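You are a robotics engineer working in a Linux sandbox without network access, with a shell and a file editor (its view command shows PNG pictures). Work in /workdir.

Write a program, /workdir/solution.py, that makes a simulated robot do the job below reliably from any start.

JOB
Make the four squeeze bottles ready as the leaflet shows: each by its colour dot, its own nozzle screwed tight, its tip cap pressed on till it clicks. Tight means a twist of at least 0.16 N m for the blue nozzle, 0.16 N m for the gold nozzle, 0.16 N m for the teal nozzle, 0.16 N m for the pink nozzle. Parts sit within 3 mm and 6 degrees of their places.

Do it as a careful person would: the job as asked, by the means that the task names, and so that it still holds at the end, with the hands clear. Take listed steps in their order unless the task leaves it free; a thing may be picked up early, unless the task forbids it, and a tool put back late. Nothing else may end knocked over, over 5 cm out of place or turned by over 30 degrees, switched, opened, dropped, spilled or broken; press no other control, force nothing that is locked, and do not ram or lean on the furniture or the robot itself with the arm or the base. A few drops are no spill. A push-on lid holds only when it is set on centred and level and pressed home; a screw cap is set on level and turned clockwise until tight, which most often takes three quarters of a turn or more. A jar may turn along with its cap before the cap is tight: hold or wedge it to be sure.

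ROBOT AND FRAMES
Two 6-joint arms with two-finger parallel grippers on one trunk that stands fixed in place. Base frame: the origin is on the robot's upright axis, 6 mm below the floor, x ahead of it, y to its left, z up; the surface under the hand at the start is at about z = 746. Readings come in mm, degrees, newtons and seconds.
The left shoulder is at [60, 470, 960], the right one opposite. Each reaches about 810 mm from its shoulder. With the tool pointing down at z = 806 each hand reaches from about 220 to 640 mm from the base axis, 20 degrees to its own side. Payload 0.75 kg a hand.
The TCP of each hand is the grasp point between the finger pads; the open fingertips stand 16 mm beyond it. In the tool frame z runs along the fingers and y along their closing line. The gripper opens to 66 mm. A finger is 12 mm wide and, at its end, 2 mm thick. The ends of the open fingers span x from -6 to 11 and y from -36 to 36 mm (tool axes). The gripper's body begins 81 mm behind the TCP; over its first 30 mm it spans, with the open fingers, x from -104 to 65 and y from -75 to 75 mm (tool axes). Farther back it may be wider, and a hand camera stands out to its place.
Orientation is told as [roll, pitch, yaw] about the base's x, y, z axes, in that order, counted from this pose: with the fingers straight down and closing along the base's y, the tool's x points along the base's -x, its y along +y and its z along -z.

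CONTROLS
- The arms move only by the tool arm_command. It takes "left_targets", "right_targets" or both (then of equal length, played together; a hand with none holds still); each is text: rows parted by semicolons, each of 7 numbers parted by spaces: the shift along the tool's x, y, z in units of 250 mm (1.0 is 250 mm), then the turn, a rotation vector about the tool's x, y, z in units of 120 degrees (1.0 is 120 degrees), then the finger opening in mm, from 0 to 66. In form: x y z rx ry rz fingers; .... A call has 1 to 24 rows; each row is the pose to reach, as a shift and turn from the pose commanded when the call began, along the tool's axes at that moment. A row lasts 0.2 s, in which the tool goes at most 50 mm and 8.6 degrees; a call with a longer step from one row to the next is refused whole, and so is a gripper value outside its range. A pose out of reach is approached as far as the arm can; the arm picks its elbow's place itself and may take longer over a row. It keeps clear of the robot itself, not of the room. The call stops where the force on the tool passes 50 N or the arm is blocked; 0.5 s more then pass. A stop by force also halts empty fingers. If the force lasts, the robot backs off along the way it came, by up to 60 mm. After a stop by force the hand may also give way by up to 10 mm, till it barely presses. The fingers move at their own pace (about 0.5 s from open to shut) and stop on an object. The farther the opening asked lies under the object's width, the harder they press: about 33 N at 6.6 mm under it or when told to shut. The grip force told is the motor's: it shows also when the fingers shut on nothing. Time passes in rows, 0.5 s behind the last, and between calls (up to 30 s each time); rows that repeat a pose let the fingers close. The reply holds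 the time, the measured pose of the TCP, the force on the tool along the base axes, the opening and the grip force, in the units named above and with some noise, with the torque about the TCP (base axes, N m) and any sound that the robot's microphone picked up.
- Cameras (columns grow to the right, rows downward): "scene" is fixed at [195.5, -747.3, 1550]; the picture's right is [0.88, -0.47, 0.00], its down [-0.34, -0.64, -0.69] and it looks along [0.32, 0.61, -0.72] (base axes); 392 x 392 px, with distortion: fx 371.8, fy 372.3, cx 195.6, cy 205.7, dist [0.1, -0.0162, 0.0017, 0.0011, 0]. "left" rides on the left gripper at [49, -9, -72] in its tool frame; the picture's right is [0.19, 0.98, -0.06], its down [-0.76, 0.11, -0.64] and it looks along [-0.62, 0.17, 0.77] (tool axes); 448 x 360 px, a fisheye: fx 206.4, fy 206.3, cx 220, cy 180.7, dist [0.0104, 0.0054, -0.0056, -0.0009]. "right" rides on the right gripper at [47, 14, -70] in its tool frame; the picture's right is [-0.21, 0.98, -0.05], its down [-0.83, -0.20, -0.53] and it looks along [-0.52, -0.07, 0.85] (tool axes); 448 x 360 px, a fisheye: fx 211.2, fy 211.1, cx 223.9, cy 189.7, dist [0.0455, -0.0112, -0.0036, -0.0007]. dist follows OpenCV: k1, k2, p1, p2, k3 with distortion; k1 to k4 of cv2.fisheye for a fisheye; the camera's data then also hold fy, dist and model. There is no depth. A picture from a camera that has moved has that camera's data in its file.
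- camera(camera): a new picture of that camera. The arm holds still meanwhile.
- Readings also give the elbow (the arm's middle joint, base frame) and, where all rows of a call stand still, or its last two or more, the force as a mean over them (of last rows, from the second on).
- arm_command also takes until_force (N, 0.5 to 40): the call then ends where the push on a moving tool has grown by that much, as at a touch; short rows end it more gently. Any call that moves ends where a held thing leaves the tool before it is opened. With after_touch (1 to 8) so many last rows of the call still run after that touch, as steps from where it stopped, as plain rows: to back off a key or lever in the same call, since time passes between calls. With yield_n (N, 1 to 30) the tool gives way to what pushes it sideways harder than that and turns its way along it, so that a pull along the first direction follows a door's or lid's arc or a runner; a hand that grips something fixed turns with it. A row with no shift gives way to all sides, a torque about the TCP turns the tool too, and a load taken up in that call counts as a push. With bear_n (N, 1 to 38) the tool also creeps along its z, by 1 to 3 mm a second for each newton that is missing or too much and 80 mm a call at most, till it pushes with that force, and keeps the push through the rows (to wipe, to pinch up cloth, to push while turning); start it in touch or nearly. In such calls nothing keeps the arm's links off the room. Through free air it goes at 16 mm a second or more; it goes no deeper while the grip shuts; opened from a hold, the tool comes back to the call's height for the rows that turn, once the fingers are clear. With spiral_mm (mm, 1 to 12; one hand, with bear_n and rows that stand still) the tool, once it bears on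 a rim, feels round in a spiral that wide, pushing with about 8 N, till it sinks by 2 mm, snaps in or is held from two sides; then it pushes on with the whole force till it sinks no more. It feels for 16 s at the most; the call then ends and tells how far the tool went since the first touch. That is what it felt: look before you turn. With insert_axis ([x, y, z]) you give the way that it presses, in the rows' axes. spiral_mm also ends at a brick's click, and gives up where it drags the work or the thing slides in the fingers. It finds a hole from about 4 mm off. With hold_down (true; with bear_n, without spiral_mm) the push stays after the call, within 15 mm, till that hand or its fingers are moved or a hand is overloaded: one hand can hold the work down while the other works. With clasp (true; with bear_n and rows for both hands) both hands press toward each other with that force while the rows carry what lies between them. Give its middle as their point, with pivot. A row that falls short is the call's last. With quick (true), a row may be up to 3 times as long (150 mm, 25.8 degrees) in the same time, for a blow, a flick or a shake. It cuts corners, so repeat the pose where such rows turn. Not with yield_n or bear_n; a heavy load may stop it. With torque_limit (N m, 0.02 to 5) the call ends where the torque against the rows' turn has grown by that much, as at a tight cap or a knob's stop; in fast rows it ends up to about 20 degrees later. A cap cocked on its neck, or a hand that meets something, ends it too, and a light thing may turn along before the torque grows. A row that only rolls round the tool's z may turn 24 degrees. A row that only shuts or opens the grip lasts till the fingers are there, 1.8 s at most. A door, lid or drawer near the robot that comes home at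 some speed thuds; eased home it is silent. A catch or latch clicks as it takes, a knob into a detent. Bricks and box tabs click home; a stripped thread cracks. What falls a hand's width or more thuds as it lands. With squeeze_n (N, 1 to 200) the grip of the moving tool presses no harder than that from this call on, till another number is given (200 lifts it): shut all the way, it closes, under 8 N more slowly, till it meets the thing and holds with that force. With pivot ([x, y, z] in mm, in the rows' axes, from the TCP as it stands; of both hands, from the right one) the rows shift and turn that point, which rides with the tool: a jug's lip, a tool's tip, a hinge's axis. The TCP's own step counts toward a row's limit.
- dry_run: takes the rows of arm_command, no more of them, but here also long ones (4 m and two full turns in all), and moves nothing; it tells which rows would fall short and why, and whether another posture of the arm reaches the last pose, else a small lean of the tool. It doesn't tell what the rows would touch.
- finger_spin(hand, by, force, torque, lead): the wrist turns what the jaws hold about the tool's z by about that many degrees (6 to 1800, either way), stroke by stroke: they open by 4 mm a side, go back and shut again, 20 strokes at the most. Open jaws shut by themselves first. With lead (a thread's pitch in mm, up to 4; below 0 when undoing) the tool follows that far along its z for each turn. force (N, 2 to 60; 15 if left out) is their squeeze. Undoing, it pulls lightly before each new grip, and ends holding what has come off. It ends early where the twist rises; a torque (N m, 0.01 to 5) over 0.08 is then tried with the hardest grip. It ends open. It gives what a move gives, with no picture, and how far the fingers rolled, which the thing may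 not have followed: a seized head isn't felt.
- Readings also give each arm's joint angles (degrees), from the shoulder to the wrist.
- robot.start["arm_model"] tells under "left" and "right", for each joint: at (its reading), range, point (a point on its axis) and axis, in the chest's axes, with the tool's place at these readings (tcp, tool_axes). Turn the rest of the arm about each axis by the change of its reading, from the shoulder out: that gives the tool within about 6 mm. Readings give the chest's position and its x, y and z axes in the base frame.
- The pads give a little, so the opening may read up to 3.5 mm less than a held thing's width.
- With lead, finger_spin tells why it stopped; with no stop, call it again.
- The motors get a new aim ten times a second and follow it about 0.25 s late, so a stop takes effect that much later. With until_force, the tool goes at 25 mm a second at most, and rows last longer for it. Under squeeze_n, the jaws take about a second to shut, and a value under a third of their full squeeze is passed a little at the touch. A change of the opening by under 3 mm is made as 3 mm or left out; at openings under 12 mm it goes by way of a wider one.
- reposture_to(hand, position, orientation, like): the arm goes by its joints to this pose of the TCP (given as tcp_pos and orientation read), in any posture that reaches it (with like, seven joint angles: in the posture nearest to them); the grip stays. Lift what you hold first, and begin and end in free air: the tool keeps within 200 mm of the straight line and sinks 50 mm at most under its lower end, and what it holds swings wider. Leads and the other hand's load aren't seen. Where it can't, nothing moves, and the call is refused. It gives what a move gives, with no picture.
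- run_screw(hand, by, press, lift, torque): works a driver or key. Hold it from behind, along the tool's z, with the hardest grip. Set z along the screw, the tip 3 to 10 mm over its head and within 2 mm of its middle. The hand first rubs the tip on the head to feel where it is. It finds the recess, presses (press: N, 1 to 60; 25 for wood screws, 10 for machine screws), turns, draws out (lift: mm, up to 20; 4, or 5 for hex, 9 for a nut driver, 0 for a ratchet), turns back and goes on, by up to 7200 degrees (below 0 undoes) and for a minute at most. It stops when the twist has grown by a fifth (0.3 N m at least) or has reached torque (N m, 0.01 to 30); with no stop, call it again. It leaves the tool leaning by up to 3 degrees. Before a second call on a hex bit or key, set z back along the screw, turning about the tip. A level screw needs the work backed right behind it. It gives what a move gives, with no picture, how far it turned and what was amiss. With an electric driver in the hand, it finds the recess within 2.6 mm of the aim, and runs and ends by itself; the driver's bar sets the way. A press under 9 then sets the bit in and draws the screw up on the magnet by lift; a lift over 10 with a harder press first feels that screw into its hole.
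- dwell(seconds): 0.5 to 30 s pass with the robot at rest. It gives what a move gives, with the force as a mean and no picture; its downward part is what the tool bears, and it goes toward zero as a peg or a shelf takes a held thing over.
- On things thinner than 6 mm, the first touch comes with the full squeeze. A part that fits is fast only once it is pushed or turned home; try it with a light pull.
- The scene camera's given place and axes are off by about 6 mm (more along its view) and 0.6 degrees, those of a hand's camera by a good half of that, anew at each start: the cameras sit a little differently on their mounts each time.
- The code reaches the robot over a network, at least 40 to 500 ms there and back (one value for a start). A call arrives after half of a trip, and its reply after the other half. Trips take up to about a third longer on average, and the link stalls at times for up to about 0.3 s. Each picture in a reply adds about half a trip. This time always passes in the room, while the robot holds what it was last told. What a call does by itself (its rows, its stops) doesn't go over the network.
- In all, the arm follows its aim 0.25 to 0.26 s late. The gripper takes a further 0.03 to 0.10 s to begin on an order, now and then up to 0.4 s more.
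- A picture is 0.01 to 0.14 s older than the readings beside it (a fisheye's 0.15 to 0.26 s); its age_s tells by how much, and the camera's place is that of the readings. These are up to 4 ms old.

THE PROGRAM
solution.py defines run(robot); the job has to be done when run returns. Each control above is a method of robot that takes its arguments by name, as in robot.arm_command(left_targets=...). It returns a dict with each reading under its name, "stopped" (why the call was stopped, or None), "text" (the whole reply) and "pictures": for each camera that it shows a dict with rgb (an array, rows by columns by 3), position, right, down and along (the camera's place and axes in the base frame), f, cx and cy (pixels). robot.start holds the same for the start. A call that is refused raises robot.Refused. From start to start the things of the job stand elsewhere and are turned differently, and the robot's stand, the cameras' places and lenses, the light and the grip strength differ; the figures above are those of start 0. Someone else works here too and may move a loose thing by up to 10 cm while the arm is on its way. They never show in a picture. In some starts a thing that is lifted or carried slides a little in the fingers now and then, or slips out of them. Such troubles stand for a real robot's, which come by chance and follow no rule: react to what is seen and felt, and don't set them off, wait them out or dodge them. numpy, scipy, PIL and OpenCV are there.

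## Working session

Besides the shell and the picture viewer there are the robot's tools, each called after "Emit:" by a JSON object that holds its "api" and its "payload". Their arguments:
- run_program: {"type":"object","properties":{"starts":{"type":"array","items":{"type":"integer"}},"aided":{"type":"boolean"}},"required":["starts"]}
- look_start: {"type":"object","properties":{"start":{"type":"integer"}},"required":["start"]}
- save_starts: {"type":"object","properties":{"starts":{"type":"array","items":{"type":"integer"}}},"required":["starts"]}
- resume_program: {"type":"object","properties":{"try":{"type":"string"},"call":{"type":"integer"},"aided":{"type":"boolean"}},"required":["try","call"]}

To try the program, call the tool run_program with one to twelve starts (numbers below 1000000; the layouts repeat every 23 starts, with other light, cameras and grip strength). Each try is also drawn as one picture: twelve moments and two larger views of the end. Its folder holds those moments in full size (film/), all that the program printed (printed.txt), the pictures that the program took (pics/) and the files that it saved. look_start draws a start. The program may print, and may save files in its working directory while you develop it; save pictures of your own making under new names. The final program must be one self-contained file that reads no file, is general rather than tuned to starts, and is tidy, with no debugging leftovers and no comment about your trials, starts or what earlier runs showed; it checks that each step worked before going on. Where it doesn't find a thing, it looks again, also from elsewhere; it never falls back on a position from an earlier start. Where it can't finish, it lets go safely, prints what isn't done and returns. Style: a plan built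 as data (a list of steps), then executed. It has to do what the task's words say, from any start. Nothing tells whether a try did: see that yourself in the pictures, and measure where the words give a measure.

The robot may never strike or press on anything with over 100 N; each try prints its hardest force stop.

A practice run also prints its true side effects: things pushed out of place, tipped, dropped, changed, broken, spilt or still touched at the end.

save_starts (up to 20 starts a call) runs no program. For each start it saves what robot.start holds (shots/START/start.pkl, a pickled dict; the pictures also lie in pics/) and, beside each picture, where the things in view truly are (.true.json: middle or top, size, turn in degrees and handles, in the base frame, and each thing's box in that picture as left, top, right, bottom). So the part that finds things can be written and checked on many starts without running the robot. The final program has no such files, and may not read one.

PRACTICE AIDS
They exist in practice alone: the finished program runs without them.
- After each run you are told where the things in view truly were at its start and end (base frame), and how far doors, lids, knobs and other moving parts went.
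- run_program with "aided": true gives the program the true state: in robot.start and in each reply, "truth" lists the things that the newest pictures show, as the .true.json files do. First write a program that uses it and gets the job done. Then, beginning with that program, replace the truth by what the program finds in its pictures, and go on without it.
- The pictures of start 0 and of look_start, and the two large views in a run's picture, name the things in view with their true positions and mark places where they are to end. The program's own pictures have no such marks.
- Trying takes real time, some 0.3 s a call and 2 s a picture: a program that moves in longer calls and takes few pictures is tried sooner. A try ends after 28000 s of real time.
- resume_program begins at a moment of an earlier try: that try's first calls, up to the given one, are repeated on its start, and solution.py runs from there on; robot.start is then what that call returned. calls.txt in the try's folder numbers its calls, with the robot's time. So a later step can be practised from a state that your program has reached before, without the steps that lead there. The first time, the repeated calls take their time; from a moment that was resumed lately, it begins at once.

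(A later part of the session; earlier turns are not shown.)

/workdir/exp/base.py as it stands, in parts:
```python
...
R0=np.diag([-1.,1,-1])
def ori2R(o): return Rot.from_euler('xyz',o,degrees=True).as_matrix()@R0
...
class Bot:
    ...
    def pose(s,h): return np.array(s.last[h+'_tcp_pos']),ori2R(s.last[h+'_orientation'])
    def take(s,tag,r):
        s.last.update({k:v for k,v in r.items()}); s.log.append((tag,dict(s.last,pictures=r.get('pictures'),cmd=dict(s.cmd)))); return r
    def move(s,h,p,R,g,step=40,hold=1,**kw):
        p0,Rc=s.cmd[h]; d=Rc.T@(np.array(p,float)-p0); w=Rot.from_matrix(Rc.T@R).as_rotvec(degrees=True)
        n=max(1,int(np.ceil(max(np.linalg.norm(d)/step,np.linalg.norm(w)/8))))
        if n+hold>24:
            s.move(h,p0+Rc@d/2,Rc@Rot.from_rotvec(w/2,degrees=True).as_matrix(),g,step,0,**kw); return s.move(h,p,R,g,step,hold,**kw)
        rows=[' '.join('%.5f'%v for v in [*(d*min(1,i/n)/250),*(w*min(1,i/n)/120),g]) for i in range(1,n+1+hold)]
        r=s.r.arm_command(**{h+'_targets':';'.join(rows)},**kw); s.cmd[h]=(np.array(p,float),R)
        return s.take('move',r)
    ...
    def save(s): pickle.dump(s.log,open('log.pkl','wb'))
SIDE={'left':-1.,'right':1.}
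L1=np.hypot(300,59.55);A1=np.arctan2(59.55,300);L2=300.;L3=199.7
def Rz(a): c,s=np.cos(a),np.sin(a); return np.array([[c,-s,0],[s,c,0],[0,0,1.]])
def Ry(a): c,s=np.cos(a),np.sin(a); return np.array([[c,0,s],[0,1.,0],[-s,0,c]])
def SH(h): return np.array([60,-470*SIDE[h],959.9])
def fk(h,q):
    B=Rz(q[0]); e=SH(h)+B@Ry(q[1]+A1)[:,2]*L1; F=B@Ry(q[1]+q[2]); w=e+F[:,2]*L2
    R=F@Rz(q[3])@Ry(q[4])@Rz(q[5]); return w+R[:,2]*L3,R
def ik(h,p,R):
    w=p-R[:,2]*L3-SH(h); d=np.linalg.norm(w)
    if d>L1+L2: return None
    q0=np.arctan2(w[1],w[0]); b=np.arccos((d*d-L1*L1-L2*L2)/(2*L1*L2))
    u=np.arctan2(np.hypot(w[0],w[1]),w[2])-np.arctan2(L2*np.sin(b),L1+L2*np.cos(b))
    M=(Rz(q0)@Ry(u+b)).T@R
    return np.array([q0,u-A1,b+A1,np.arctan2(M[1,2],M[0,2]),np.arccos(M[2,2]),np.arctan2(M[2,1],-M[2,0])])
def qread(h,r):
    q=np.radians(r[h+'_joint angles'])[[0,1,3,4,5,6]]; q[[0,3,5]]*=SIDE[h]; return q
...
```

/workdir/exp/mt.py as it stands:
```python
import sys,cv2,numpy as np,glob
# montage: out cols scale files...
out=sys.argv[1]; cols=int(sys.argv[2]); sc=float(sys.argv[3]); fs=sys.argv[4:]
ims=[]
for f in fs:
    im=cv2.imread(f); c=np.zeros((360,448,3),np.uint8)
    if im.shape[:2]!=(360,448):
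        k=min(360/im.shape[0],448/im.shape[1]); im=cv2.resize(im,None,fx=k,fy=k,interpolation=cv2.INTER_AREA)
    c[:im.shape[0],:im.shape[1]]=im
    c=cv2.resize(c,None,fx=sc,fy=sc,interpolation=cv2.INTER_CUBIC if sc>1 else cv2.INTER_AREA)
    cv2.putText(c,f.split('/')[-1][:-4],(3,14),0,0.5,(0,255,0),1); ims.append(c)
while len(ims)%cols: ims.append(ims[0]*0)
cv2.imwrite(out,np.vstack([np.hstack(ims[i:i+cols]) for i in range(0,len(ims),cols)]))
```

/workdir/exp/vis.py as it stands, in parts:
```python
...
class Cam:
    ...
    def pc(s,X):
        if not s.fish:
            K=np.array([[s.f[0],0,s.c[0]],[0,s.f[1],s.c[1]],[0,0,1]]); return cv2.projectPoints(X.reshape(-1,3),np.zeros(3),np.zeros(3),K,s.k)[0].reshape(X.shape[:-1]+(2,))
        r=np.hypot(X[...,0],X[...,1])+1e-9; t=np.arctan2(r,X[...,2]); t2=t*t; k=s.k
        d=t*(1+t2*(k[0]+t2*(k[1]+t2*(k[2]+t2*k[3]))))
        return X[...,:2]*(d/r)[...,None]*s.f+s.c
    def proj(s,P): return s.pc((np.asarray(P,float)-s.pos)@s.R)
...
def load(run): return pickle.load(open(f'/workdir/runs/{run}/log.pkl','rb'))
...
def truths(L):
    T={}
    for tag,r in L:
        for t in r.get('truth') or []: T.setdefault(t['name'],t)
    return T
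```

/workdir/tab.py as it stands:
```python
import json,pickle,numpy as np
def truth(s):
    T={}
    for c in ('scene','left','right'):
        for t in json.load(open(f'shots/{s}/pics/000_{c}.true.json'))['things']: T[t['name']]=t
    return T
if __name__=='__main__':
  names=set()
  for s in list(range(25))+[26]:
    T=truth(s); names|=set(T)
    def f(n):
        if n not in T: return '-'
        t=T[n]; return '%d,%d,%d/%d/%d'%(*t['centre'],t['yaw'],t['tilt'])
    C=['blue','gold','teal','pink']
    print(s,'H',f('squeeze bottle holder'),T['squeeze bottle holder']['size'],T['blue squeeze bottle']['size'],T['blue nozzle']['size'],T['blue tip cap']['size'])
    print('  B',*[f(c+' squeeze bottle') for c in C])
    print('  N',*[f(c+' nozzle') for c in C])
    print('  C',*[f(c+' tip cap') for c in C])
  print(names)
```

View /workdir/v/a.png

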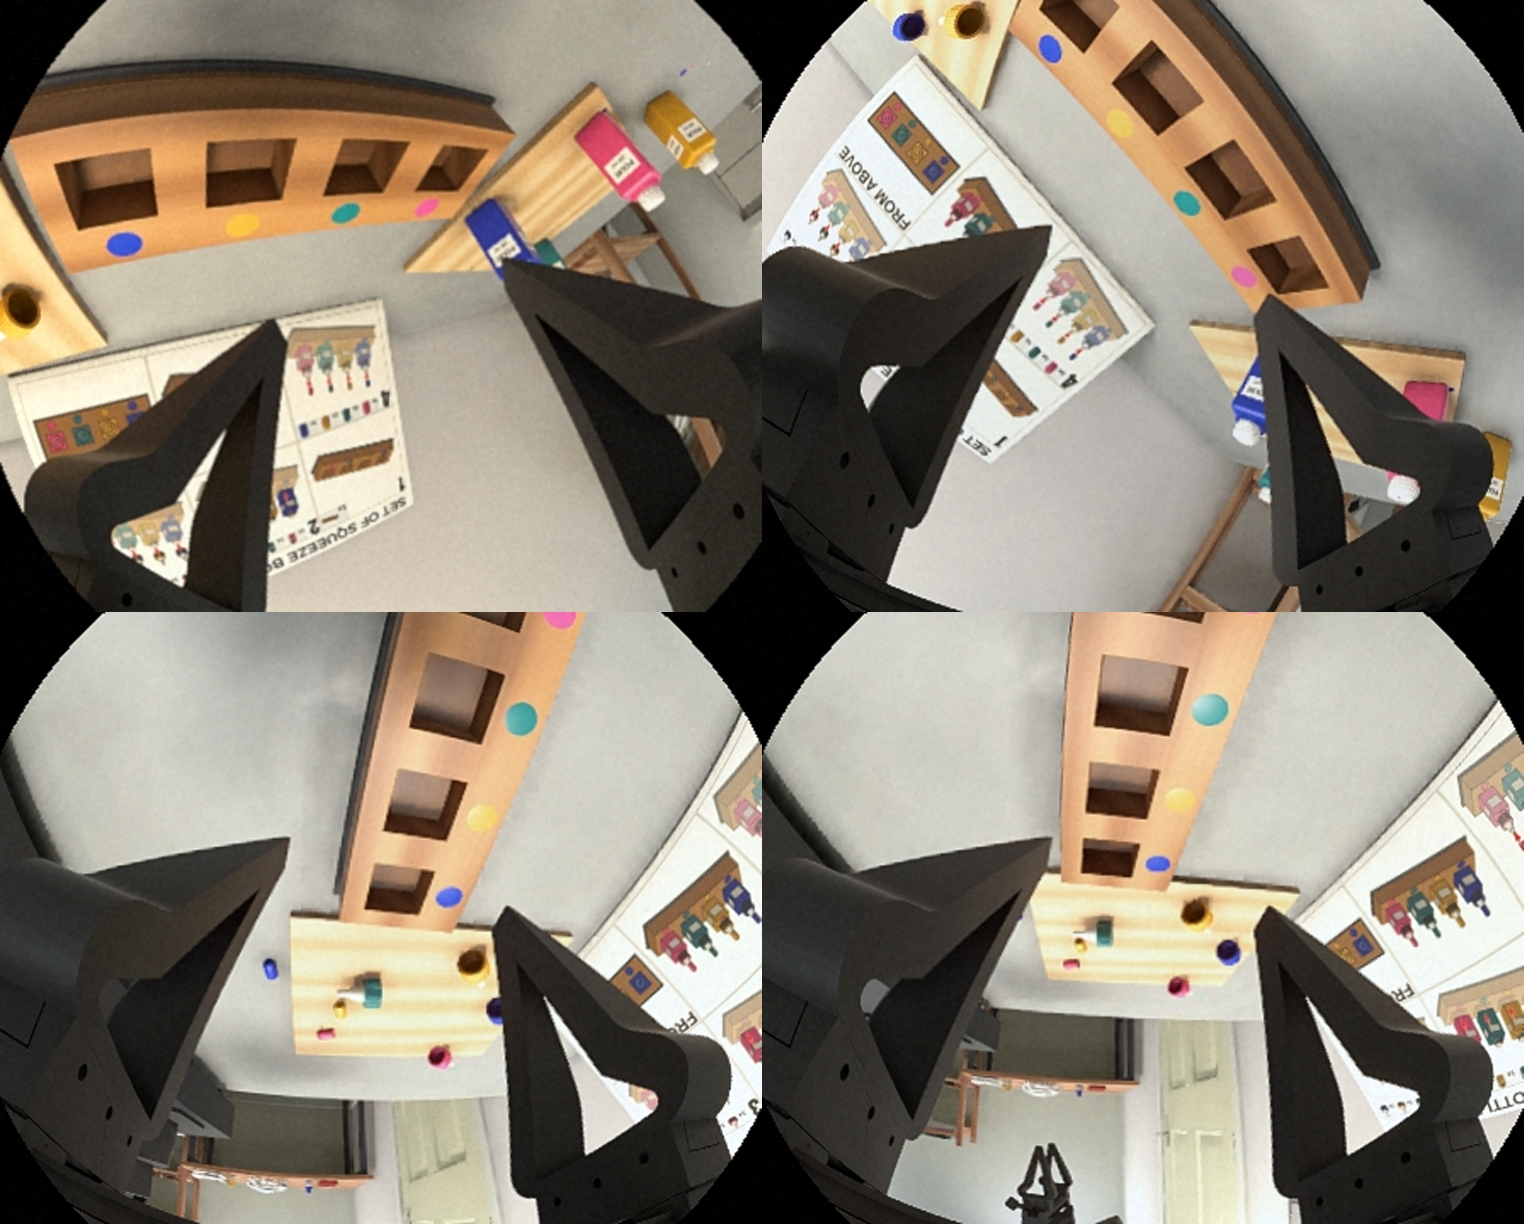

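```bash
cd /workdir; cat > exp/t2.py <<'E'
from vis import *
from scipy.optimize import least_squares
L=load('006_start8'); T=truths(L)
V=[list(r['pictures'].values())[0] for tag,r in L if tag=='view']
H=np.array(T['squeeze bottle holder']['centre'])
V.sort(key=lambda p:np.linalg.norm(p['position']-H)); c=Cam(V[0])
uv=np.array([(55,164),(152,147),(157,215),(80,229),(207,143),(284,139),(283,199),(205,207),(338,139),(404,139),(385,191),(324,195),(446,146),(487,149),(457,190),(415,191),(124,244),(242,224),(346,213),(427,208),(68,273),(514,133),(452,218)])
uv=(uv+.5)/1.7-.5
def model(g):
    a,py,dy,lx,ly=g; X=[]
    for i in range(4):
        x=(i-1.5)*66
        X+=[(x-a,py+a),(x+a,py+a),(x+a,py-a),(x-a,py-a)]
    X+=[((i-1.5)*66,dy) for i in range(4)]+[(-lx,-ly),(lx,ly),(lx,-ly)]
    return np.c_[X,np.zeros(len(X))]*271/280@Rz(np.radians(78)).T+H+[0,0,19.4]
def res(x): return (c.pc((model(x[6:])-c.pos-x[:3])@(Rot.from_rotvec(x[3:6],degrees=True).as_matrix()@c.R))-uv).ravel()
r=least_squares(res,[0]*6+[21,10,-30,135,45]); print(r.x,r.fun.std())
E
python3 exp/t2.py
```

```text
[  0.71   6.5   10.11   1.18   2.25  -0.92  20.01   7.71 -29.46 135.28  43.87] 1.153397931743005
```

```bash
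cd /workdir; cat > exp/t3.py <<'E'
from vis import *
from scipy.optimize import least_squares
from scipy.ndimage import map_coordinates
# geometry: pitch, half pocket, pocket y, dot y, dot r, lx, ly, top y centre
G0=np.array([66,20.5,7.7,-29.5,9,135,44,0.])
def holder_pts(g):
    P,a,py,dy,dr,lx,ly,cy=g; X=[];N=[];K=[]
    for i in range(4):
        x=(i-1.5)*P
        for n in [(1,0),(0,1),(-1,0),(0,-1)]:
            for t in np.linspace(-.8,.8,6): X.append((x+a*(n[0]+t*n[1]),py+a*(n[1]+t*n[0])));N.append(n);K.append(0)
        for t in np.arange(16)*np.pi/8: X.append((x+dr*np.cos(t),dy+dr*np.sin(t)));N.append((np.cos(t),np.sin(t)));K.append(1+i)
    for n,m in [((1,0),8),((0,1),24),((-1,0),8),((0,-1),24)]:
        for t in np.linspace(-.9,.9,m): X.append((lx*(n[0]+t*n[1]),cy+ly*(n[1]+t*n[0])));N.append(n);K.append(5)
    z=np.zeros(len(X)); return np.c_[X,z],np.c_[N,z],np.array(K)
DIRS=np.array([[.7,.6,.4],[.8,.4,-.45],[-.3,-.9,0.3],[.95,0,-.3],[0,.5,-.85],[0,0,0]])
def measure(c,X,N,K,rad):
    uv=c.proj(X); t=c.proj(X+.2*np.cross(N,[0,0,1]))-uv; n=np.c_[t[:,1],-t[:,0]]; n/=np.linalg.norm(n,axis=1)[:,None]
    n*=np.sign(((c.proj(X+.2*N)-uv)*n).sum(1))[:,None]
    o=np.arange(-rad-1,rad+1.01,.5); S=(uv[:,None]+o[None,:,None]*n[:,None]).astype(np.float32)
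    p=cv2.remap(c.sm,S[...,0],S[...,1],cv2.INTER_CUBIC); d=p[:,2:]-p[:,:-2]
    g=np.where((K==5)[:,None],np.linalg.norm(d,axis=2),(d*DIRS[K][:,None]).sum(2))
    i=g[:,1:-1].argmax(1)+1; r=np.arange(len(i)); a,b,e=g[r,i-1],g[r,i],g[r,i+1]
    off=o[i+1]+.25*(a-e)/np.minimum(a-2*b+e,-1e-6); m=uv+off[:,None]*n
    ok=(b>8)&(b>=a)&(b>=e)&(cv2.remap(c.free,S[...,0],S[...,1],cv2.INTER_NEAREST).min(1)>0)
    return m,n,ok
def moved(c,x):
    d=Cam.__new__(Cam); d.__dict__.update(c.__dict__); d.pos=c.pos+x[:3]; d.R=Rot.from_rotvec(x[3:6],degrees=True).as_matrix()@c.R; return d
def fitrun(run,G):
    L=load(run); T=truths(L)['squeeze bottle holder']; s=T['size'][0]/280; Rh=Rz(np.radians(T['yaw'])); H=np.array(T['centre'])+[0,0,20*s]
    out=[]
    for h in SIDE:
        V=[(r,Cam(r['pictures'][h])) for tag,r in L if tag in('view','survey') and h in r['pictures']]
        mx=np.percentile([c.rgb.max(2) for r,c in V],70,axis=0); free=cv2.erode((mx>95).astype(np.uint8),np.ones((5,5)))
        for r,c in V:
            c.free=free; c.sm=cv2.GaussianBlur(c.rgb.astype(np.float32),(0,0),.7)
            X,N,K=holder_pts(G); X=X*s@Rh.T+H; N=N@Rh.T
            gr=np.arange(-8,8.1,.5); best=(-1,None)
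            m=K<5
            A=np.stack([X[m]+2.5*N[m],X[m]-2.5*N[m]]); v=(H-c.pos)/np.linalg.norm(H-c.pos); e1=np.cross(v,[1,0,0]); e1/=np.linalg.norm(e1); e2=np.cross(v,e1)
            for a in gr:
                for b in gr:
                    x=np.r_[0,0,0,a*e1+b*e2]; uv=moved(c,x).proj(A).astype(np.float32); p=cv2.remap(c.sm,uv[...,0],uv[...,1],1)
                    ok=cv2.remap(free,uv[...,0],uv[...,1],0).min(0)
                    sc=(np.clip(((p[0]-p[1])*DIRS[K[m]]).sum(1),-60,60)*ok*np.where(K[m]>0,2,1)).sum()
                    if sc>best[0]: best=(sc,x)
            x=best[1]
            for rad in (6,5,4,3,2,2):
                mm,n,ok=measure(moved(c,x),X,N,K,rad)
                if rad>3: ok&=K<5
                q=least_squares(lambda x:np.r_[((moved(c,x).proj(X[ok])-mm[ok])*n[ok]).sum(1),x[:3]/30,x[3:]/10],x,loss='cauchy',f_scale=rad/6); x=q.x
            out.append(dict(h=h,r=r,c=c,x=x,m=mm,n=n,ok=ok,s=s,Rh=Rh,H=H,inl=(np.abs(q.fun[:-6])<.5).sum(),cov=np.linalg.inv(q.jac.T@q.jac)*.09))
    return out
if __name__=='__main__':
    G=G0
    for it in range(2):
        O={run:fitrun(run,G) for run in ('006_start8','006_start12','006_start20')}
        A=[o for v in O.values() for o in v if o['inl']>100][::2]
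        def res(x):
            X=holder_pts(np.r_[66,x[:6],0])[0]
            return np.concatenate([((moved(o['c'],x[6+6*i:12+6*i]).proj((X*o['s']@o['Rh'].T+o['H'])[o['ok']])-o['m'][o['ok']])*o['n'][o['ok']]).sum(1) for i,o in enumerate(A)])
        q=least_squares(res,np.r_[G[1:7],np.concatenate([o['x'] for o in A])],loss='soft_l1',f_scale=.3,max_nfev=12); G=np.r_[66,q.x[:6],0]; print(G,np.median(np.abs(q.fun)),len(A))
    O={run:fitrun(run,G) for run in O}
    pickle.dump(O,open('/workdir/exp/O.pkl','wb'))
    for o in O['006_start8']:
        h=o['h'];r=o['r'];c=o['c']; p=np.array(r[h+'_tcp_pos']); R=ori2R(r[h+'_orientation']); D=Rot.from_rotvec(o['x'][3:],degrees=True).as_matrix()
        if o['inl']>100: print(h,np.degrees(qread(h,r)).round(),o['inl'],'dTCP',(c.pos+o['x'][:3]+D@(p-c.pos)-p).round(1),'rot',o['x'][3:].round(1),'tool',(R.T@o['x'][3:]).round(1))
E
time python3 exp/t3.py
```

```text
[ 66.    20.6    7.9  -30.07   9.48 134.94  44.9    0.  ] 0.1385874124088733 61
[ 66.    20.64   7.93 -30.09   9.52 134.93  44.95   0.  ] 0.1314086228291631 62
left [-32.  13.  93.   1.  45.  -2.] 220 dTCP [-1.7  1.9  6.7] rot [-1.6  0.3  0.5] tool [ 1.1 -0.6 -1.2]
left [-48.  31.  67.   6.  48. -11.] 161 dTCP [-3.6  1.3  6.4] rot [-1.7  0.8  0.4] tool [ 1.3 -0.5 -1.3]
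left [-58.  32.  60.   6.  84.   0.] 216 dTCP [-3.5  0.4  6.5] rot [-1.7  0.6  0.5] tool [ 1.4 -1.  -0.7]
left [-35.  22.  87. -30.  42.  70.] 197 dTCP [0.3 3.3 7.2] rot [-1.4  0.4  0.9] tool [-0.3 -1.2 -1.3]
left [-63.  18.  97.  24.  39. -10.] 215 dTCP [-4.1  2.   6. ] rot [-2.   1.2  0.5] tool [ 1.3 -1.  -1.7]
left [-43.  35.  58.  -9.  62.  54.] 149 dTCP [-1.5  2.   7.5] rot [-1.8  0.5  0.6] tool [ 0.  -1.6 -1.1]
left [-44.  23.  80.  -7.  58.  27.] 207 dTCP [-1.5  1.3  6.9] rot [-1.7  0.3  0.7] tool [ 0.6 -1.4 -1. ]
left [-50.  52.  37.  -0.  81.  58.] 174 dTCP [-1.9 -0.5  7.8] rot [-1.5  0.8  0.6] tool [ 0.2 -1.6 -0.8]
left [-53.  25.  87.  18.  49.  42.] 220 dTCP [-2.6 -0.3  6.7] rot [-1.9  0.6  0.6] tool [ 0.1 -1.6 -1.4]
left [-46.  31.  68.  -8.  63. -65.] 215 dTCP [-2.9  0.3  7.6] rot [-1.6  0.9  0.6] tool [ 1.2  1.2 -1. ]
left [-45.   4. 109. -15.  39.  32.] 210 dTCP [-1.1  2.3  6.6] rot [-1.6  0.4  0.9] tool [ 0.4 -1.3 -1.3]
left [-39.  26.  81. -26.  40.  61.] 155 dTCP [-0.2  3.5  6.8] rot [-1.5  0.5  0.8] tool [-0.  -1.2 -1.3]
left [-40.  46.  49. -17.  69.  74.] 147 dTCP [-0.9  0.6  7.5] rot [-1.4  0.4  0.8] tool [-0.4 -1.3 -0.9]
left [-57.  31.  85.  39.  39. -99.] 189 dTCP [-6.2  0.1  4.3] rot [-1.9  1.1  0.2] tool [ 1.   1.2 -1.5]
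left [-47.  48.  42.  -2.  88. -74.] 204 dTCP [-3.  -0.9  7.2] rot [-1.6  0.9  0.5] tool [ 1.   1.5 -0.5]
left [-56.  28.  75.   0.  57. -12.] 210 dTCP [-3.8  1.   6.5] rot [-1.7  0.5  0.6] tool [ 1.3 -0.9 -1.1]
left [-61.  22.  92.  24.  53.  12.] 212 dTCP [-3.8  0.1  6.2] rot [-1.9  0.8  0.6] tool [ 0.9 -1.4 -1.4]
left [-57.  34.  66.  18.  70.  22.] 216 dTCP [-3.9 -0.3  6. ] rot [-1.8  0.6  0.5] tool [ 0.7 -1.5 -1.1]
left [-54.  54.  27.   6.  85.  -4.] 219 dTCP [-4.9  1.1  5.9] rot [-1.8  0.5  0.2] tool [ 1.4 -1.  -0.7]
left [-51.  13. 104.  17.  22.  32.] 196 dTCP [-2.4  2.1  7.5] rot [-1.8  0.8  0.7] tool [ 0.1 -1.2 -1.8]
right [32. 13. 93. -1. 45.  2.] 207 dTCP [-3.3  1.6  3.3] rot [ 1.  -0.7 -0.4] tool [-0.2 -1.1  0.6]
right [48. 31. 67. -7. 48. 11.] 157 dTCP [-2.1  1.8  4. ] rot [ 1.6 -0.1 -0.3] tool [-0.8 -1.1  0.9]
right [ 57.  19.  91. -19.  41.  10.] 217 dTCP [-3.4  3.8  3.6] rot [ 1.6  0.2 -0.2] tool [-0.7 -1.2  0.9]
right [46. 19. 91.  2. 47. 44.] 219 dTCP [-1.8  4.1  3.3] rot [ 1.4 -0.5 -0.5] tool [-1.2 -0.7  0.6]
right [52. 35. 58. -9. 61. 26.] 220 dTCP [-2.   3.3  3.8] rot [ 1.5  0.1 -0.3] tool [-1.1 -0.7  0.9]
right [49. 41. 48. -9. 77. 23.] 219 dTCP [-2.5  3.5  2.2] rot [ 1.5 -0.1 -0.1] tool [-1.2 -0.8  0.5]
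right [ 51.  12. 100. -11.  43. -55.] 210 dTCP [-3.8  3.   2.3] rot [ 1.5 -0.  -0.2] tool [ 0.7 -1.2  0.7]
right [ 55.  22.  74.  -4.  71. -34.] 215 dTCP [-3.2  3.5  3.5] rot [ 1.7  0.3 -0.1] tool [-0.3 -1.6  0.5]
right [ 58.  16.  94. -22.  39.  39.] 215 dTCP [-3.4  4.1  4.1] rot [ 1.5  0.2 -0.2] tool [-1.  -0.7  1. ]
right [ 66.  26.  93. -52.  46. -14.] 210 dTCP [-4.9  2.9  0.3] rot [1.2 0.9 0.1] tool [-0.4 -1.2  0.9]
right [ 51.  39.  58. -17.  68.  71.] 217 dTCP [-2.2  4.1  2. ] rot [ 1.2 -0.2  0. ] tool [-1.2  0.1  0.4]
right [ 62.  42.  52. -25.  68. -27.] 161 dTCP [-3.   2.6  2.4] rot [1.5 0.6 0.2] tool [-0.4 -1.5  0.6]
right [38. 21. 81. 21. 67. 57.] 212 dTCP [-1.4  3.8  2.9] rot [ 1.2 -0.8 -0.7] tool [-1.6 -0.4  0.3]
right [ 55.  24.  83. -29.  54.  -3.] 192 dTCP [-3.3  3.   1.3] rot [1.6 0.4 0. ] tool [-0.8 -1.1  0.9]
right [ 34.  24.  89.  27.  46. -25.] 216 dTCP [-1.3  1.6  2.7] rot [ 1.2 -0.7 -0.8] tool [-0.  -1.6  0.5]
right [ 54.  32.  63. -16.  69. -46.] 224 dTCP [-1.6  1.7  1.8] rot [1.8 0.6 0.1] tool [-0.2 -1.8  0.6]
right [ 54.  29.  91. -31.  22.  60.] 213 dTCP [-3.1  4.   4. ] rot [ 1.5  0.  -0.3] tool [-0.9 -0.6  1. ]
right [ 31.  29.  68.  23.  69. -88.] 205 dTCP [-0.6  0.   1.1] rot [ 1.7 -0.1 -0.6] tool [ 1.  -1.4  0.5]
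right [ 45.  35.  69.  -0.  53. -74.] 217 dTCP [-2.4  1.   1.5] rot [ 1.5  0.2 -0.2] tool [ 0.6 -1.3  0.6]
right [ 55.  35.  59. -13.  74.  17.] 210 dTCP [-2.3  4.2  2.7] rot [ 1.6  0.3 -0.1] tool [-1.3 -0.7  0.6]
real	1m18.063s
user	1m20.205s
sys	0m2.335s
```

```bash
cd /workdir; cat > exp/t4.py <<'E'
from t3 import *
O=pickle.load(open('/workdir/exp/O.pkl','rb'))
def rv(v): return Rot.from_rotvec(v,degrees=True).as_matrix()
def grav(h,q):
    B=Rz(q[0]); s=SH(h); e=s+B@Ry(q[1]+A1)[:,2]*L1; F=B@Ry(q[1]+q[2]); w=e+F[:,2]*L2; W=F@Rz(q[3]); R=W@Ry(q[4])@Rz(q[5])
    ms=[((s+e)/2,.8),((e+w)/2,.8),(w+R@[-10,0,80],.7)]
    f=lambda o,ax,k:sum(np.cross(p-o,[0,0,-m*.00981])@ax for p,m in ms[k:])
    return np.array([0,f(s,B[:,1],0),f(e,B[:,1],1),f(w,F[:,2],2),f(w,W[:,1],2),0])
groups=dict(off=(6,2.),camt=(3,3.),camr=(3,.35),sag=(6,.5),worldt=(3,5.),worldr=(3,2.),toolr=(3,2.),link=(2,2.),play=(6,.3),gear=(6,1.),azr=(3,2.),azt=(3,5.))
def predict(o,P):
    h=o['h'];r=o['r'];c=o['c']; p,R,q,g,sg=o['k']
    z=lambda k:P.get(k,np.zeros(groups[k][0]))
    qq=q+np.radians(z('off')+z('sag')*g+z('play')*sg+z('gear')*q)
    p2,R2=fk(h,qq); B=Rz(q[0]); p2=p2+B@Ry(q[1]+A1)[:,2]*z('link')[0]+B@Ry(q[1]+q[2])[:,2]*z('link')[1]+z('worldt')+B@z('azt')
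    R2=rv(z('worldr')+B@z('azr'))@R2@rv(z('toolr'))
    return p2+R2@(R.T@(c.pos-p)+z('camt')),R2@rv(z('camr'))@R.T
for run,V in O.items():
    for o in V:
        h=o['h'];r=o['r']; p=np.array(r[h+'_tcp_pos']); R=ori2R(r[h+'_orientation']); q=ik(h,p,R); qc=ik(h,*r['cmd'][h])
        o['k']=(p,R,q,grav(h,q),np.tanh((np.degrees(q-qc)-[0,1,.3,0,.45,0])/.2)); o['W']=np.linalg.cholesky(np.linalg.inv(o['cov']+np.diag([.01]*3+[.002]*3))).T
def fit(V,keys,verbose=False):
    def un(x):
        P={};i=0
        for k in keys: P[k]=x[i:i+groups[k][0]]*groups[k][1]; i+=groups[k][0]
        return P
    def raw(x):
        P=un(x); out=[]
        for o in V:
            cp,D=predict(o,P); Dh=rv([0,0,x[-1]*.3]); cp=o['H']+Dh@(cp-o['H'])*(1+x[-5]*.002)+x[-4:-1]*.3
            out.append(np.r_[cp-o['c'].pos,Rot.from_matrix(Dh@D).as_rotvec(degrees=True)]-o['x'])
        return np.array(out)
    n=sum(groups[k][0] for k in keys)+5
    q=least_squares(lambda x:np.r_[np.concatenate([o['W']@e for o,e in zip(V,raw(x))]),x],np.zeros(n),loss='soft_l1',f_scale=2,max_nfev=8)
    e=raw(q.x); eh=np.array([ee[:3]+np.cross(np.radians(ee[3:]),o['k'][0]-o['c'].pos) for o,ee in zip(V,e)])
    print('  ',keys,'cost %.0f'%q.cost,'tcp',(np.median(np.abs(eh),0)*1.48).round(2),'rot',(np.median(np.abs(e[:,3:]),0)*1.48).round(2))
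    if verbose: print('       ',un(q.x))
if __name__=='__main__':
  for run,V in O.items():
    for h in SIDE:
        W=[o for o in V if o['h']==h and o['inl']>150]; print(run,h,len(W),np.mean([o['x'] for o in W],0))
        fit(W,['off','camt','camr'],1); fit(W,['off','camt','camr','sag']);fit(W,['off','camt','camr','worldt'],1); fit(W,['off','camt','camr','sag','worldt'],1); fit(W,list(groups))
E
time python3 exp/t4.py
```

```text
006_start8 left 18 [-2.76  1.97  5.93 -1.71  0.67  0.57]
   ['off', 'camt', 'camr'] cost 244 tcp [0.74 0.84 0.46] rot [0.16 0.2  0.14]
        {'off': array([-0.08, -0.69,  0.65, -1.11, -0.9 , -0.66]), 'camt': array([ 1.71,  1.75, -3.58]), 'camr': array([ 0.07, -0.07, -0.05])}
   ['off', 'camt', 'camr', 'sag'] cost 421 tcp [1.   2.43 0.96] rot [0.26 0.22 0.27]
   ['off', 'camt', 'camr', 'worldt'] cost 132 tcp [1.26 0.47 0.57] rot [0.08 0.39 0.13]
        {'off': array([-0.18, -0.12, -0.17, -1.02, -0.84, -0.71]), 'camt': array([ 1.25,  1.58, -2.95]), 'camr': array([ 0.11, -0.  , -0.05]), 'worldt': array([-2.28,  4.1 ,  0.81])}
   ['off', 'camt', 'camr', 'sag', 'worldt'] cost 308 tcp [1.46 1.41 0.97] rot [0.19 0.38 0.24]
        {'off': array([ 0.01, -0.68,  0.12, -1.16, -0.54, -0.52]), 'camt': array([ 0.65,  0.44, -0.66]), 'camr': array([ 0.  , -0.01, -0.02]), 'sag': array([ 0.  ,  0.  ,  0.04,  0.02, -0.01, -0.  ]), 'worldt': array([-1.42,  1.66,  0.43])}
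   ['off', 'camt', 'camr', 'sag', 'worldt', 'worldr', 'toolr', 'link', 'play', 'gear', 'azr', 'azt'] cost 585 tcp [1.42 2.34 1.13] rot [0.4  0.27 0.3 ]
006_start8 right 20 [-2.71  1.92  1.46  1.47  0.03 -0.22]
   ['off', 'camt', 'camr'] cost 251 tcp [0.84 1.25 0.88] rot [0.14 0.28 0.14]
        {'off': array([ 0.04, -0.4 ,  0.38,  0.8 , -0.99,  0.21]), 'camt': array([ 0.34,  1.39, -0.65]), 'camr': array([-0.06, -0.14, -0.01])}
   ['off', 'camt', 'camr', 'sag'] cost 686 tcp [1.03 1.67 1.06] rot [0.81 0.34 0.21]
   ['off', 'camt', 'camr', 'worldt'] cost 181 tcp [0.98 0.98 0.84] rot [0.08 0.29 0.13]
        {'off': array([-0.05, -0.22, -0.01,  0.74, -0.98,  0.12]), 'camt': array([-0.07,  1.23, -0.26]), 'camr': array([-0.06, -0.09, -0.01]), 'worldt': array([-2.62, -1.03, -0.77])}
   ['off', 'camt', 'camr', 'sag', 'worldt'] cost 681 tcp [0.99 1.77 0.96] rot [0.82 0.36 0.21]
        {'off': array([ 0.3 , -0.05, -0.13,  0.48, -0.26,  0.35]), 'camt': array([-0.02,  0.15, -0.01]), 'camr': array([-0.01, -0.01,  0.01]), 'sag': array([ 0.  , -0.02, -0.03,  0.  , -0.  , -0.  ]), 'worldt': array([-0.27,  0.24, -0.09])}
   ['off', 'camt', 'camr', 'sag', 'worldt', 'worldr', 'toolr', 'link', 'play', 'gear', 'azr', 'azt'] cost 396 tcp [0.8  0.67 1.01] rot [0.17 0.27 0.18]
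006_start12 left 16 [-0.29 -2.63  2.35  0.33 -0.72 -1.29]
   ['off', 'camt', 'camr'] cost 128 tcp [0.45 0.74 0.79] rot [0.23 0.27 0.1 ]
        {'off': array([-0.29, -0.02, -0.1 ,  0.35, -0.02,  1.11]), 'camt': array([-2.99, -1.18, -0.76]), 'camr': array([-0.21, -0.22,  0.06])}
   ['off', 'camt', 'camr', 'sag'] cost 168 tcp [0.58 0.65 0.85] rot [0.27 0.34 0.09]
   ['off', 'camt', 'camr', 'worldt'] cost 230 tcp [0.52 0.52 0.85] rot [0.19 0.3  0.43]
        {'off': array([-0.11,  0.03, -0.21,  0.37, -0.03,  0.98]), 'camt': array([-3.13, -0.99, -0.45]), 'camr': array([-0.17, -0.2 ,  0.05]), 'worldt': array([-1.87, -0.77, -0.01])}
   ['off', 'camt', 'camr', 'sag', 'worldt'] cost 155 tcp [0.73 0.54 0.86] rot [0.3  0.35 0.09]
        {'off': array([-0.2 , -0.01, -0.1 ,  0.46, -0.13,  1.11]), 'camt': array([-3.71, -1.4 , -0.52]), 'camr': array([-0.11, -0.2 ,  0.06]), 'sag': array([ 0.  , -0.01,  0.02, -0.  ,  0.  ,  0.  ]), 'worldt': array([-1.23, -0.28,  0.05])}
   ['off', 'camt', 'camr', 'sag', 'worldt', 'worldr', 'toolr', 'link', 'play', 'gear', 'azr', 'azt'] cost 161 tcp [0.93 1.03 0.78] rot [0.18 0.31 0.08]
006_start12 right 17 [ 3.   -4.61  5.33  0.36  2.02 -0.37]
   ['off', 'camt', 'camr'] cost 126 tcp [1.11 0.46 0.74] rot [0.07 0.4  0.14]
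        {'off': array([-0.75, -0.13, -0.23,  1.7 ,  1.08, -0.42]), 'camt': array([-1.56, -0.05, -2.55]), 'camr': array([-0.19,  0.3 , -0.01])}
   ['off', 'camt', 'camr', 'sag'] cost 263 tcp [3.04 0.86 0.85] rot [0.3  0.94 0.25]
   ['off', 'camt', 'camr', 'worldt'] cost 272 tcp [3.68 0.71 0.97] rot [0.25 0.77 0.21]
        {'off': array([-0.61, -0.36,  0.06,  1.74,  0.99, -0.51]), 'camt': array([-0.5 ,  0.38, -0.64]), 'camr': array([-0.08,  0.04, -0.02]), 'worldt': array([ 0.66, -1.14,  0.84])}
   ['off', 'camt', 'camr', 'sag', 'worldt'] cost 207 tcp [2.93 0.7  1.  ] rot [0.26 0.81 0.2 ]
        {'off': array([-0.63, -0.25, -0.04,  1.72,  0.95, -0.52]), 'camt': array([-0.48,  0.37, -0.67]), 'camr': array([-0.09,  0.05, -0.02]), 'sag': array([-0.  , -0.01,  0.01,  0.06,  0.02, -0.  ]), 'worldt': array([ 0.84, -1.15,  0.92])}
   ['off', 'camt', 'camr', 'sag', 'worldt', 'worldr', 'toolr', 'link', 'play', 'gear', 'azr', 'azt'] cost 49 tcp [0.43 0.36 0.43] rot [0.11 0.1  0.05]
006_start20 left 20 [-0.97 -2.51  1.1  -1.6  -0.16  1.57]
   ['off', 'camt', 'camr'] cost 215 tcp [0.74 1.82 0.54] rot [0.52 0.12 0.1 ]
        {'off': array([-0.2 , -0.18,  0.4 , -0.05, -0.92, -1.89]), 'camt': array([-3.36,  0.  , -0.98]), 'camr': array([ 0.11, -0.42, -0.04])}
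   ['off', 'camt', 'camr', 'sag'] cost 703 tcp [1.42 1.31 0.68] rot [0.25 0.34 0.21]
   ['off', 'camt', 'camr', 'worldt'] cost 166 tcp [0.56 1.09 0.61] rot [0.29 0.14 0.08]
        {'off': array([-0.19,  0.17, -0.22, -0.06, -0.87, -1.95]), 'camt': array([-3.83, -0.02, -0.39]), 'camr': array([ 0.13, -0.31, -0.04]), 'worldt': array([-2.28,  2.54, -0.1 ])}
   ['off', 'camt', 'camr', 'sag', 'worldt'] cost 675 tcp [1.36 1.37 0.69] rot [0.25 0.28 0.22]
        {'off': array([ 0.08, -0.24, -0.21, -0.56, -0.62, -1.54]), 'camt': array([-0.96, -0.23, -0.12]), 'camr': array([ 0.01, -0.06, -0.04]), 'sag': array([ 0.  ,  0.05, -0.04, -0.01, -0.01, -0.  ]), 'worldt': array([-0.78, -0.26,  0.12])}
   ['off', 'camt', 'camr', 'sag', 'worldt', 'worldr', 'toolr', 'link', 'play', 'gear', 'azr', 'azt'] cost 564 tcp [1.9  1.55 0.82] rot [0.45 0.28 0.33]
006_start20 right 18 [-9.92  4.29  2.44 -1.09 -2.82  1.95]
   ['off', 'camt', 'camr'] cost 868 tcp [4.7  1.94 4.17] rot [0.3  0.98 0.81]
        {'off': array([ 1.07, -0.75,  0.38, -1.8 , -0.4 , -1.26]), 'camt': array([ 0.39,  0.67, -0.69]), 'camr': array([ 0.01, -0.  , -0.05])}
   ['off', 'camt', 'camr', 'sag'] cost 1099 tcp [4.72 2.35 3.46] rot [0.49 1.72 0.56]
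   ['off', 'camt', 'camr', 'worldt'] cost 815 tcp [4.36 1.51 4.4 ] rot [0.34 0.9  0.81]
        {'off': array([ 1.02, -0.65,  0.27, -1.77, -0.55, -1.3 ]), 'camt': array([ 0.37,  0.69, -0.62]), 'camr': array([ 0.  , -0.  , -0.05]), 'worldt': array([-1.29, -1.02,  0.21])}
   ['off', 'camt', 'camr', 'sag', 'worldt'] cost 1068 tcp [4.53 2.36 3.33] rot [0.56 1.69 0.57]
        {'off': array([ 0.99, -0.14,  0.17, -1.24, -0.39, -1.24]), 'camt': array([ 0.19,  0.24, -0.21]), 'camr': array([ 0.01, -0.  , -0.04]), 'sag': array([ 0.  , -0.06,  0.04,  0.  , -0.  ,  0.  ]), 'worldt': array([-0.46, -0.48,  0.01])}
   ['off', 'camt', 'camr', 'sag', 'worldt', 'worldr', 'toolr', 'link', 'play', 'gear', 'azr', 'azt'] cost 1262 tcp [5.3  2.67 3.78] rot [0.69 1.86 0.38]
real	0m15.923s
user	0m18.792s
sys	0m0.344s
```

```bash
cd /workdir; python3 - <<'E'
s=open('exp/t4.py').read()
s=s.replace("""    q=least_squares(lambda x:np.r_[np.concatenate([o['W']@e for o,e in zip(V,raw(x))]),x],np.zeros(n),loss='soft_l1',f_scale=2,max_nfev=8)
""","""    w=np.ones(len(V)); x0=np.zeros(n)
    for it in range(2):
        q=least_squares(lambda x:np.r_[np.concatenate([k*o['W']@e for o,e,k in zip(V,raw(x),w)]),x],x0,method='lm'); x0=q.x
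        m=np.array([np.linalg.norm(o['W']@e) for o,e in zip(V,raw(q.x))]); w=np.minimum(1,1.5*np.median(m)/m)
""")
s=s[:s.index("if __name__")]
s=s.replace("    print('  ',keys,","    if verbose: print('  ',").replace("    if verbose: print('       ',un(q.x))","    if verbose: print('       ',*['%s%s'%kv for kv in un(q.x).items()])\n    return q.cost")
s+="""
if __name__=='__main__':
  for run,V in O.items():
    for h in SIDE:
        W=[o for o in V if o['h']==h and o['inl']>150]; b=['off','camt','camr']+sys.argv[1:]
        print(run,h,len(W),{k:round(fit(W,b+[k])) for k in groups if k not in b}); fit(W,b,1)
"""
open('exp/t4.py','w').write(s)
E
time python3 exp/t4.py
```

```text
006_start8 left 18 {'sag': 135, 'worldt': 101, 'worldr': 115, 'toolr': 173, 'link': 108, 'play': 163, 'gear': 101, 'azr': 121, 'azt': 112}
   cost 174 tcp [0.45 0.59 0.42] rot [0.16 0.21 0.1 ]
        off[-0.04  0.13 -0.44 -1.07 -0.51 -0.74] camt[ 1.69  1.74 -5.41] camr[ 0.17 -0.13 -0.07]
006_start8 right 20 {'sag': 186, 'worldt': 153, 'worldr': 149, 'toolr': 205, 'link': 165, 'play': 202, 'gear': 167, 'azr': 177, 'azt': 163}
   cost 205 tcp [1.09 0.56 1.09] rot [0.22 0.45 0.1 ]
        off[ 0.1  -0.08 -0.15  0.69 -0.86 -0.2 ] camt[ 0.53  0.84 -0.2 ] camr[-0.1  -0.27 -0.02]
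006_start12 left 16 {'sag': 120, 'worldt': 119, 'worldr': 76, 'toolr': 124, 'link': 117, 'play': 118, 'gear': 108, 'azr': 90, 'azt': 106}
   cost 124 tcp [0.91 0.63 0.75] rot [0.35 0.42 0.05]
        off[-0.31  0.01 -0.21  0.42 -0.01  1.36] camt[-3.09 -1.06 -0.88] camr[-0.17 -0.21  0.05]
006_start12 right 17 {'sag': 90, 'worldt': 101, 'worldr': 57, 'toolr': 102, 'link': 102, 'play': 101, 'gear': 87, 'azr': 71, 'azt': 80}
   cost 104 tcp [0.92 0.27 0.61] rot [0.12 0.25 0.07]
        off[-0.75 -0.06 -0.27  1.7   1.13 -0.02] camt[-2.04  0.5  -3.32] camr[-0.1   0.44 -0.01]
006_start20 left 20 {'sag': 129, 'worldt': 100, 'worldr': 130, 'toolr': 130, 'link': 104, 'play': 128, 'gear': 108, 'azr': 126, 'azt': 100}
   cost 131 tcp [0.5  0.9  0.38] rot [0.31 0.16 0.09]
        off[-0.19  0.11 -0.15 -0.03 -0.75 -2.09] camt[-2.81  0.02 -1.29] camr[ 0.15 -0.44 -0.03]
006_start20 right 18 {'sag': 144, 'worldt': 124, 'worldr': 122, 'toolr': 152, 'link': 140, 'play': 124, 'gear': 116, 'azr': 117, 'azt': 129}
   cost 152 tcp [0.63 0.62 1.12] rot [0.28 0.32 0.21]
        off[ 0.91  0.32 -0.31 -1.95 -1.05 -1.93] camt[ 3.02  3.51 -6.28] camr[ 0.02 -0.13 -0.09]
real	0m32.421s
user	0m31.700s
sys	0m0.324s
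```

```bash
cd /workdir; time python3 exp/t4.py worldr worldt
```

```text
006_start8 left 18 {'sag': 50, 'toolr': 57, 'link': 57, 'play': 49, 'gear': 45, 'azr': 45, 'azt': 56}
   cost 57 tcp [0.34 0.33 0.36] rot [0.06 0.17 0.08]
        off[-0.15  0.03 -0.62 -0.77 -0.54 -0.47] camt[ 1.18  0.77 -4.61] camr[-0.09  0.04 -0.04] worldr[-0.35  0.63  0.13] worldt[-1.97  4.15 -1.42]
006_start8 right 20 {'sag': 84, 'toolr': 94, 'link': 91, 'play': 81, 'gear': 77, 'azr': 89, 'azt': 90}
   cost 94 tcp [0.87 0.45 0.59] rot [0.13 0.35 0.1 ]
        off[-0.24 -0.19 -0.32  0.28 -0.89 -0.88] camt[0.21 1.39 0.22] camr[ 0.05 -0.18 -0.04] worldr[ 0.51  0.82 -0.67] worldt[-5.53  0.06 -2.3 ]
006_start12 left 16 {'sag': 71, 'toolr': 69, 'link': 70, 'play': 67, 'gear': 66, 'azr': 60, 'azt': 70}
   cost 70 tcp [0.38 0.28 0.55] rot [0.12 0.14 0.09]
        off[-0.04 -0.14 -0.35  0.74  0.09  1.78] camt[-3.44 -1.2  -1.21] camr[-0.29 -0.15  0.07] worldr[-0.44  0.69  0.36] worldt[-2.81 -1.66 -3.24]
006_start12 right 17 {'sag': 37, 'toolr': 48, 'link': 45, 'play': 43, 'gear': 38, 'azr': 41, 'azt': 49}
   cost 49 tcp [0.43 0.18 0.39] rot [0.11 0.14 0.06]
        off[-0.28 -0.34 -0.13  1.36  1.18 -0.52] camt[-2.18  1.27 -4.16] camr[ 0.09  0.47 -0.03] worldr[ 0.46  0.62 -0.38] worldt[ 5.01 -2.62 -2.68]
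006_start20 left 20 {'sag': 91, 'toolr': 92, 'link': 92, 'play': 87, 'gear': 83, 'azr': 84, 'azt': 85}
   cost 93 tcp [0.29 0.66 0.3 ] rot [0.18 0.12 0.09]
        off[-0.25  0.02 -0.34 -0.07 -0.78 -2.29] camt[-2.96  0.01 -0.92] camr[ 0.15 -0.36 -0.05] worldr[ 0.12  0.1  -0.26] worldt[-2.11  3.13 -1.6 ]
006_start20 right 18 {'sag': 95, 'toolr': 98, 'link': 97, 'play': 71, 'gear': 77, 'azr': 96, 'azt': 98}
   cost 99 tcp [0.3  0.65 0.82] rot [0.32 0.2  0.13]
        off[ 0.06 -0.02 -0.3  -1.55 -1.04 -1.36] camt[ 2.66  2.79 -6.  ] camr[-0.14 -0.07 -0.07] worldr[-0.64 -0.56  0.68] worldt[-8.92  4.84 -3.78]
real	0m36.589s
user	0m34.273s
sys	0m0.444s
```

```bash
cd /workdir
cat exp/base.py > solution.py; cat >> solution.py <<'E'
def run(robot):
    b=Bot(robot); np.set_printoptions(precision=1,suppress=True,linewidth=200); h='right'
    p,R=b.pose(h); b.cmd[h]=(p,R0)
    def show(tag,r): print(tag,r[h+'_tcp_pos'],r[h+'_orientation'],r[h+'_contact_force'],r[h+'_ft_torque'],r['t'],r['stopped'],{k:v for k,v in r.items() if not k.startswith(('left','right_','right j','chest','t','pic','stopped'))})
    P=np.array([380,-100,830.]); show('go',b.move(h,P,R0,0))
    for i in range(3): show('same',b.move(h,P,R0,0))
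    for i in range(8): P[2]-=2; show('dn2',b.move(h,P,R0,0,hold=0))
    show('repost',b.take('r',robot.reposture_to(hand=h,position=[380,-100,810],orientation=[0,0,0],like=b.last[h+'_joint angles'])))
    P[2]=810; b.cmd[h]=(P.copy(),R0)
    show('same',b.move(h,P,R0,0))
    for z in (790,780,775,770,765,760,750,740,730,750,770,810): P[2]=z; show(z,b.move(h,P,R0,0))
    P[2]=700; show('until5',b.move(h,P,R0,0,step=10,until_force=5))
    show('same',b.move(h,P,R0,0))
    P[2]=740; show('up40',b.move(h,P,R0,0))
    P[2]=710; show('dn30',b.move(h,P,R0,0))
    show('bear20',b.move(h,P,R0,0,hold=10,bear_n=20))
    show('same',b.move(h,P,R0,0))
    P[2]=750; show('up40',b.move(h,P,R0,0))
    b.save()
E
```

```text
(no output)
```

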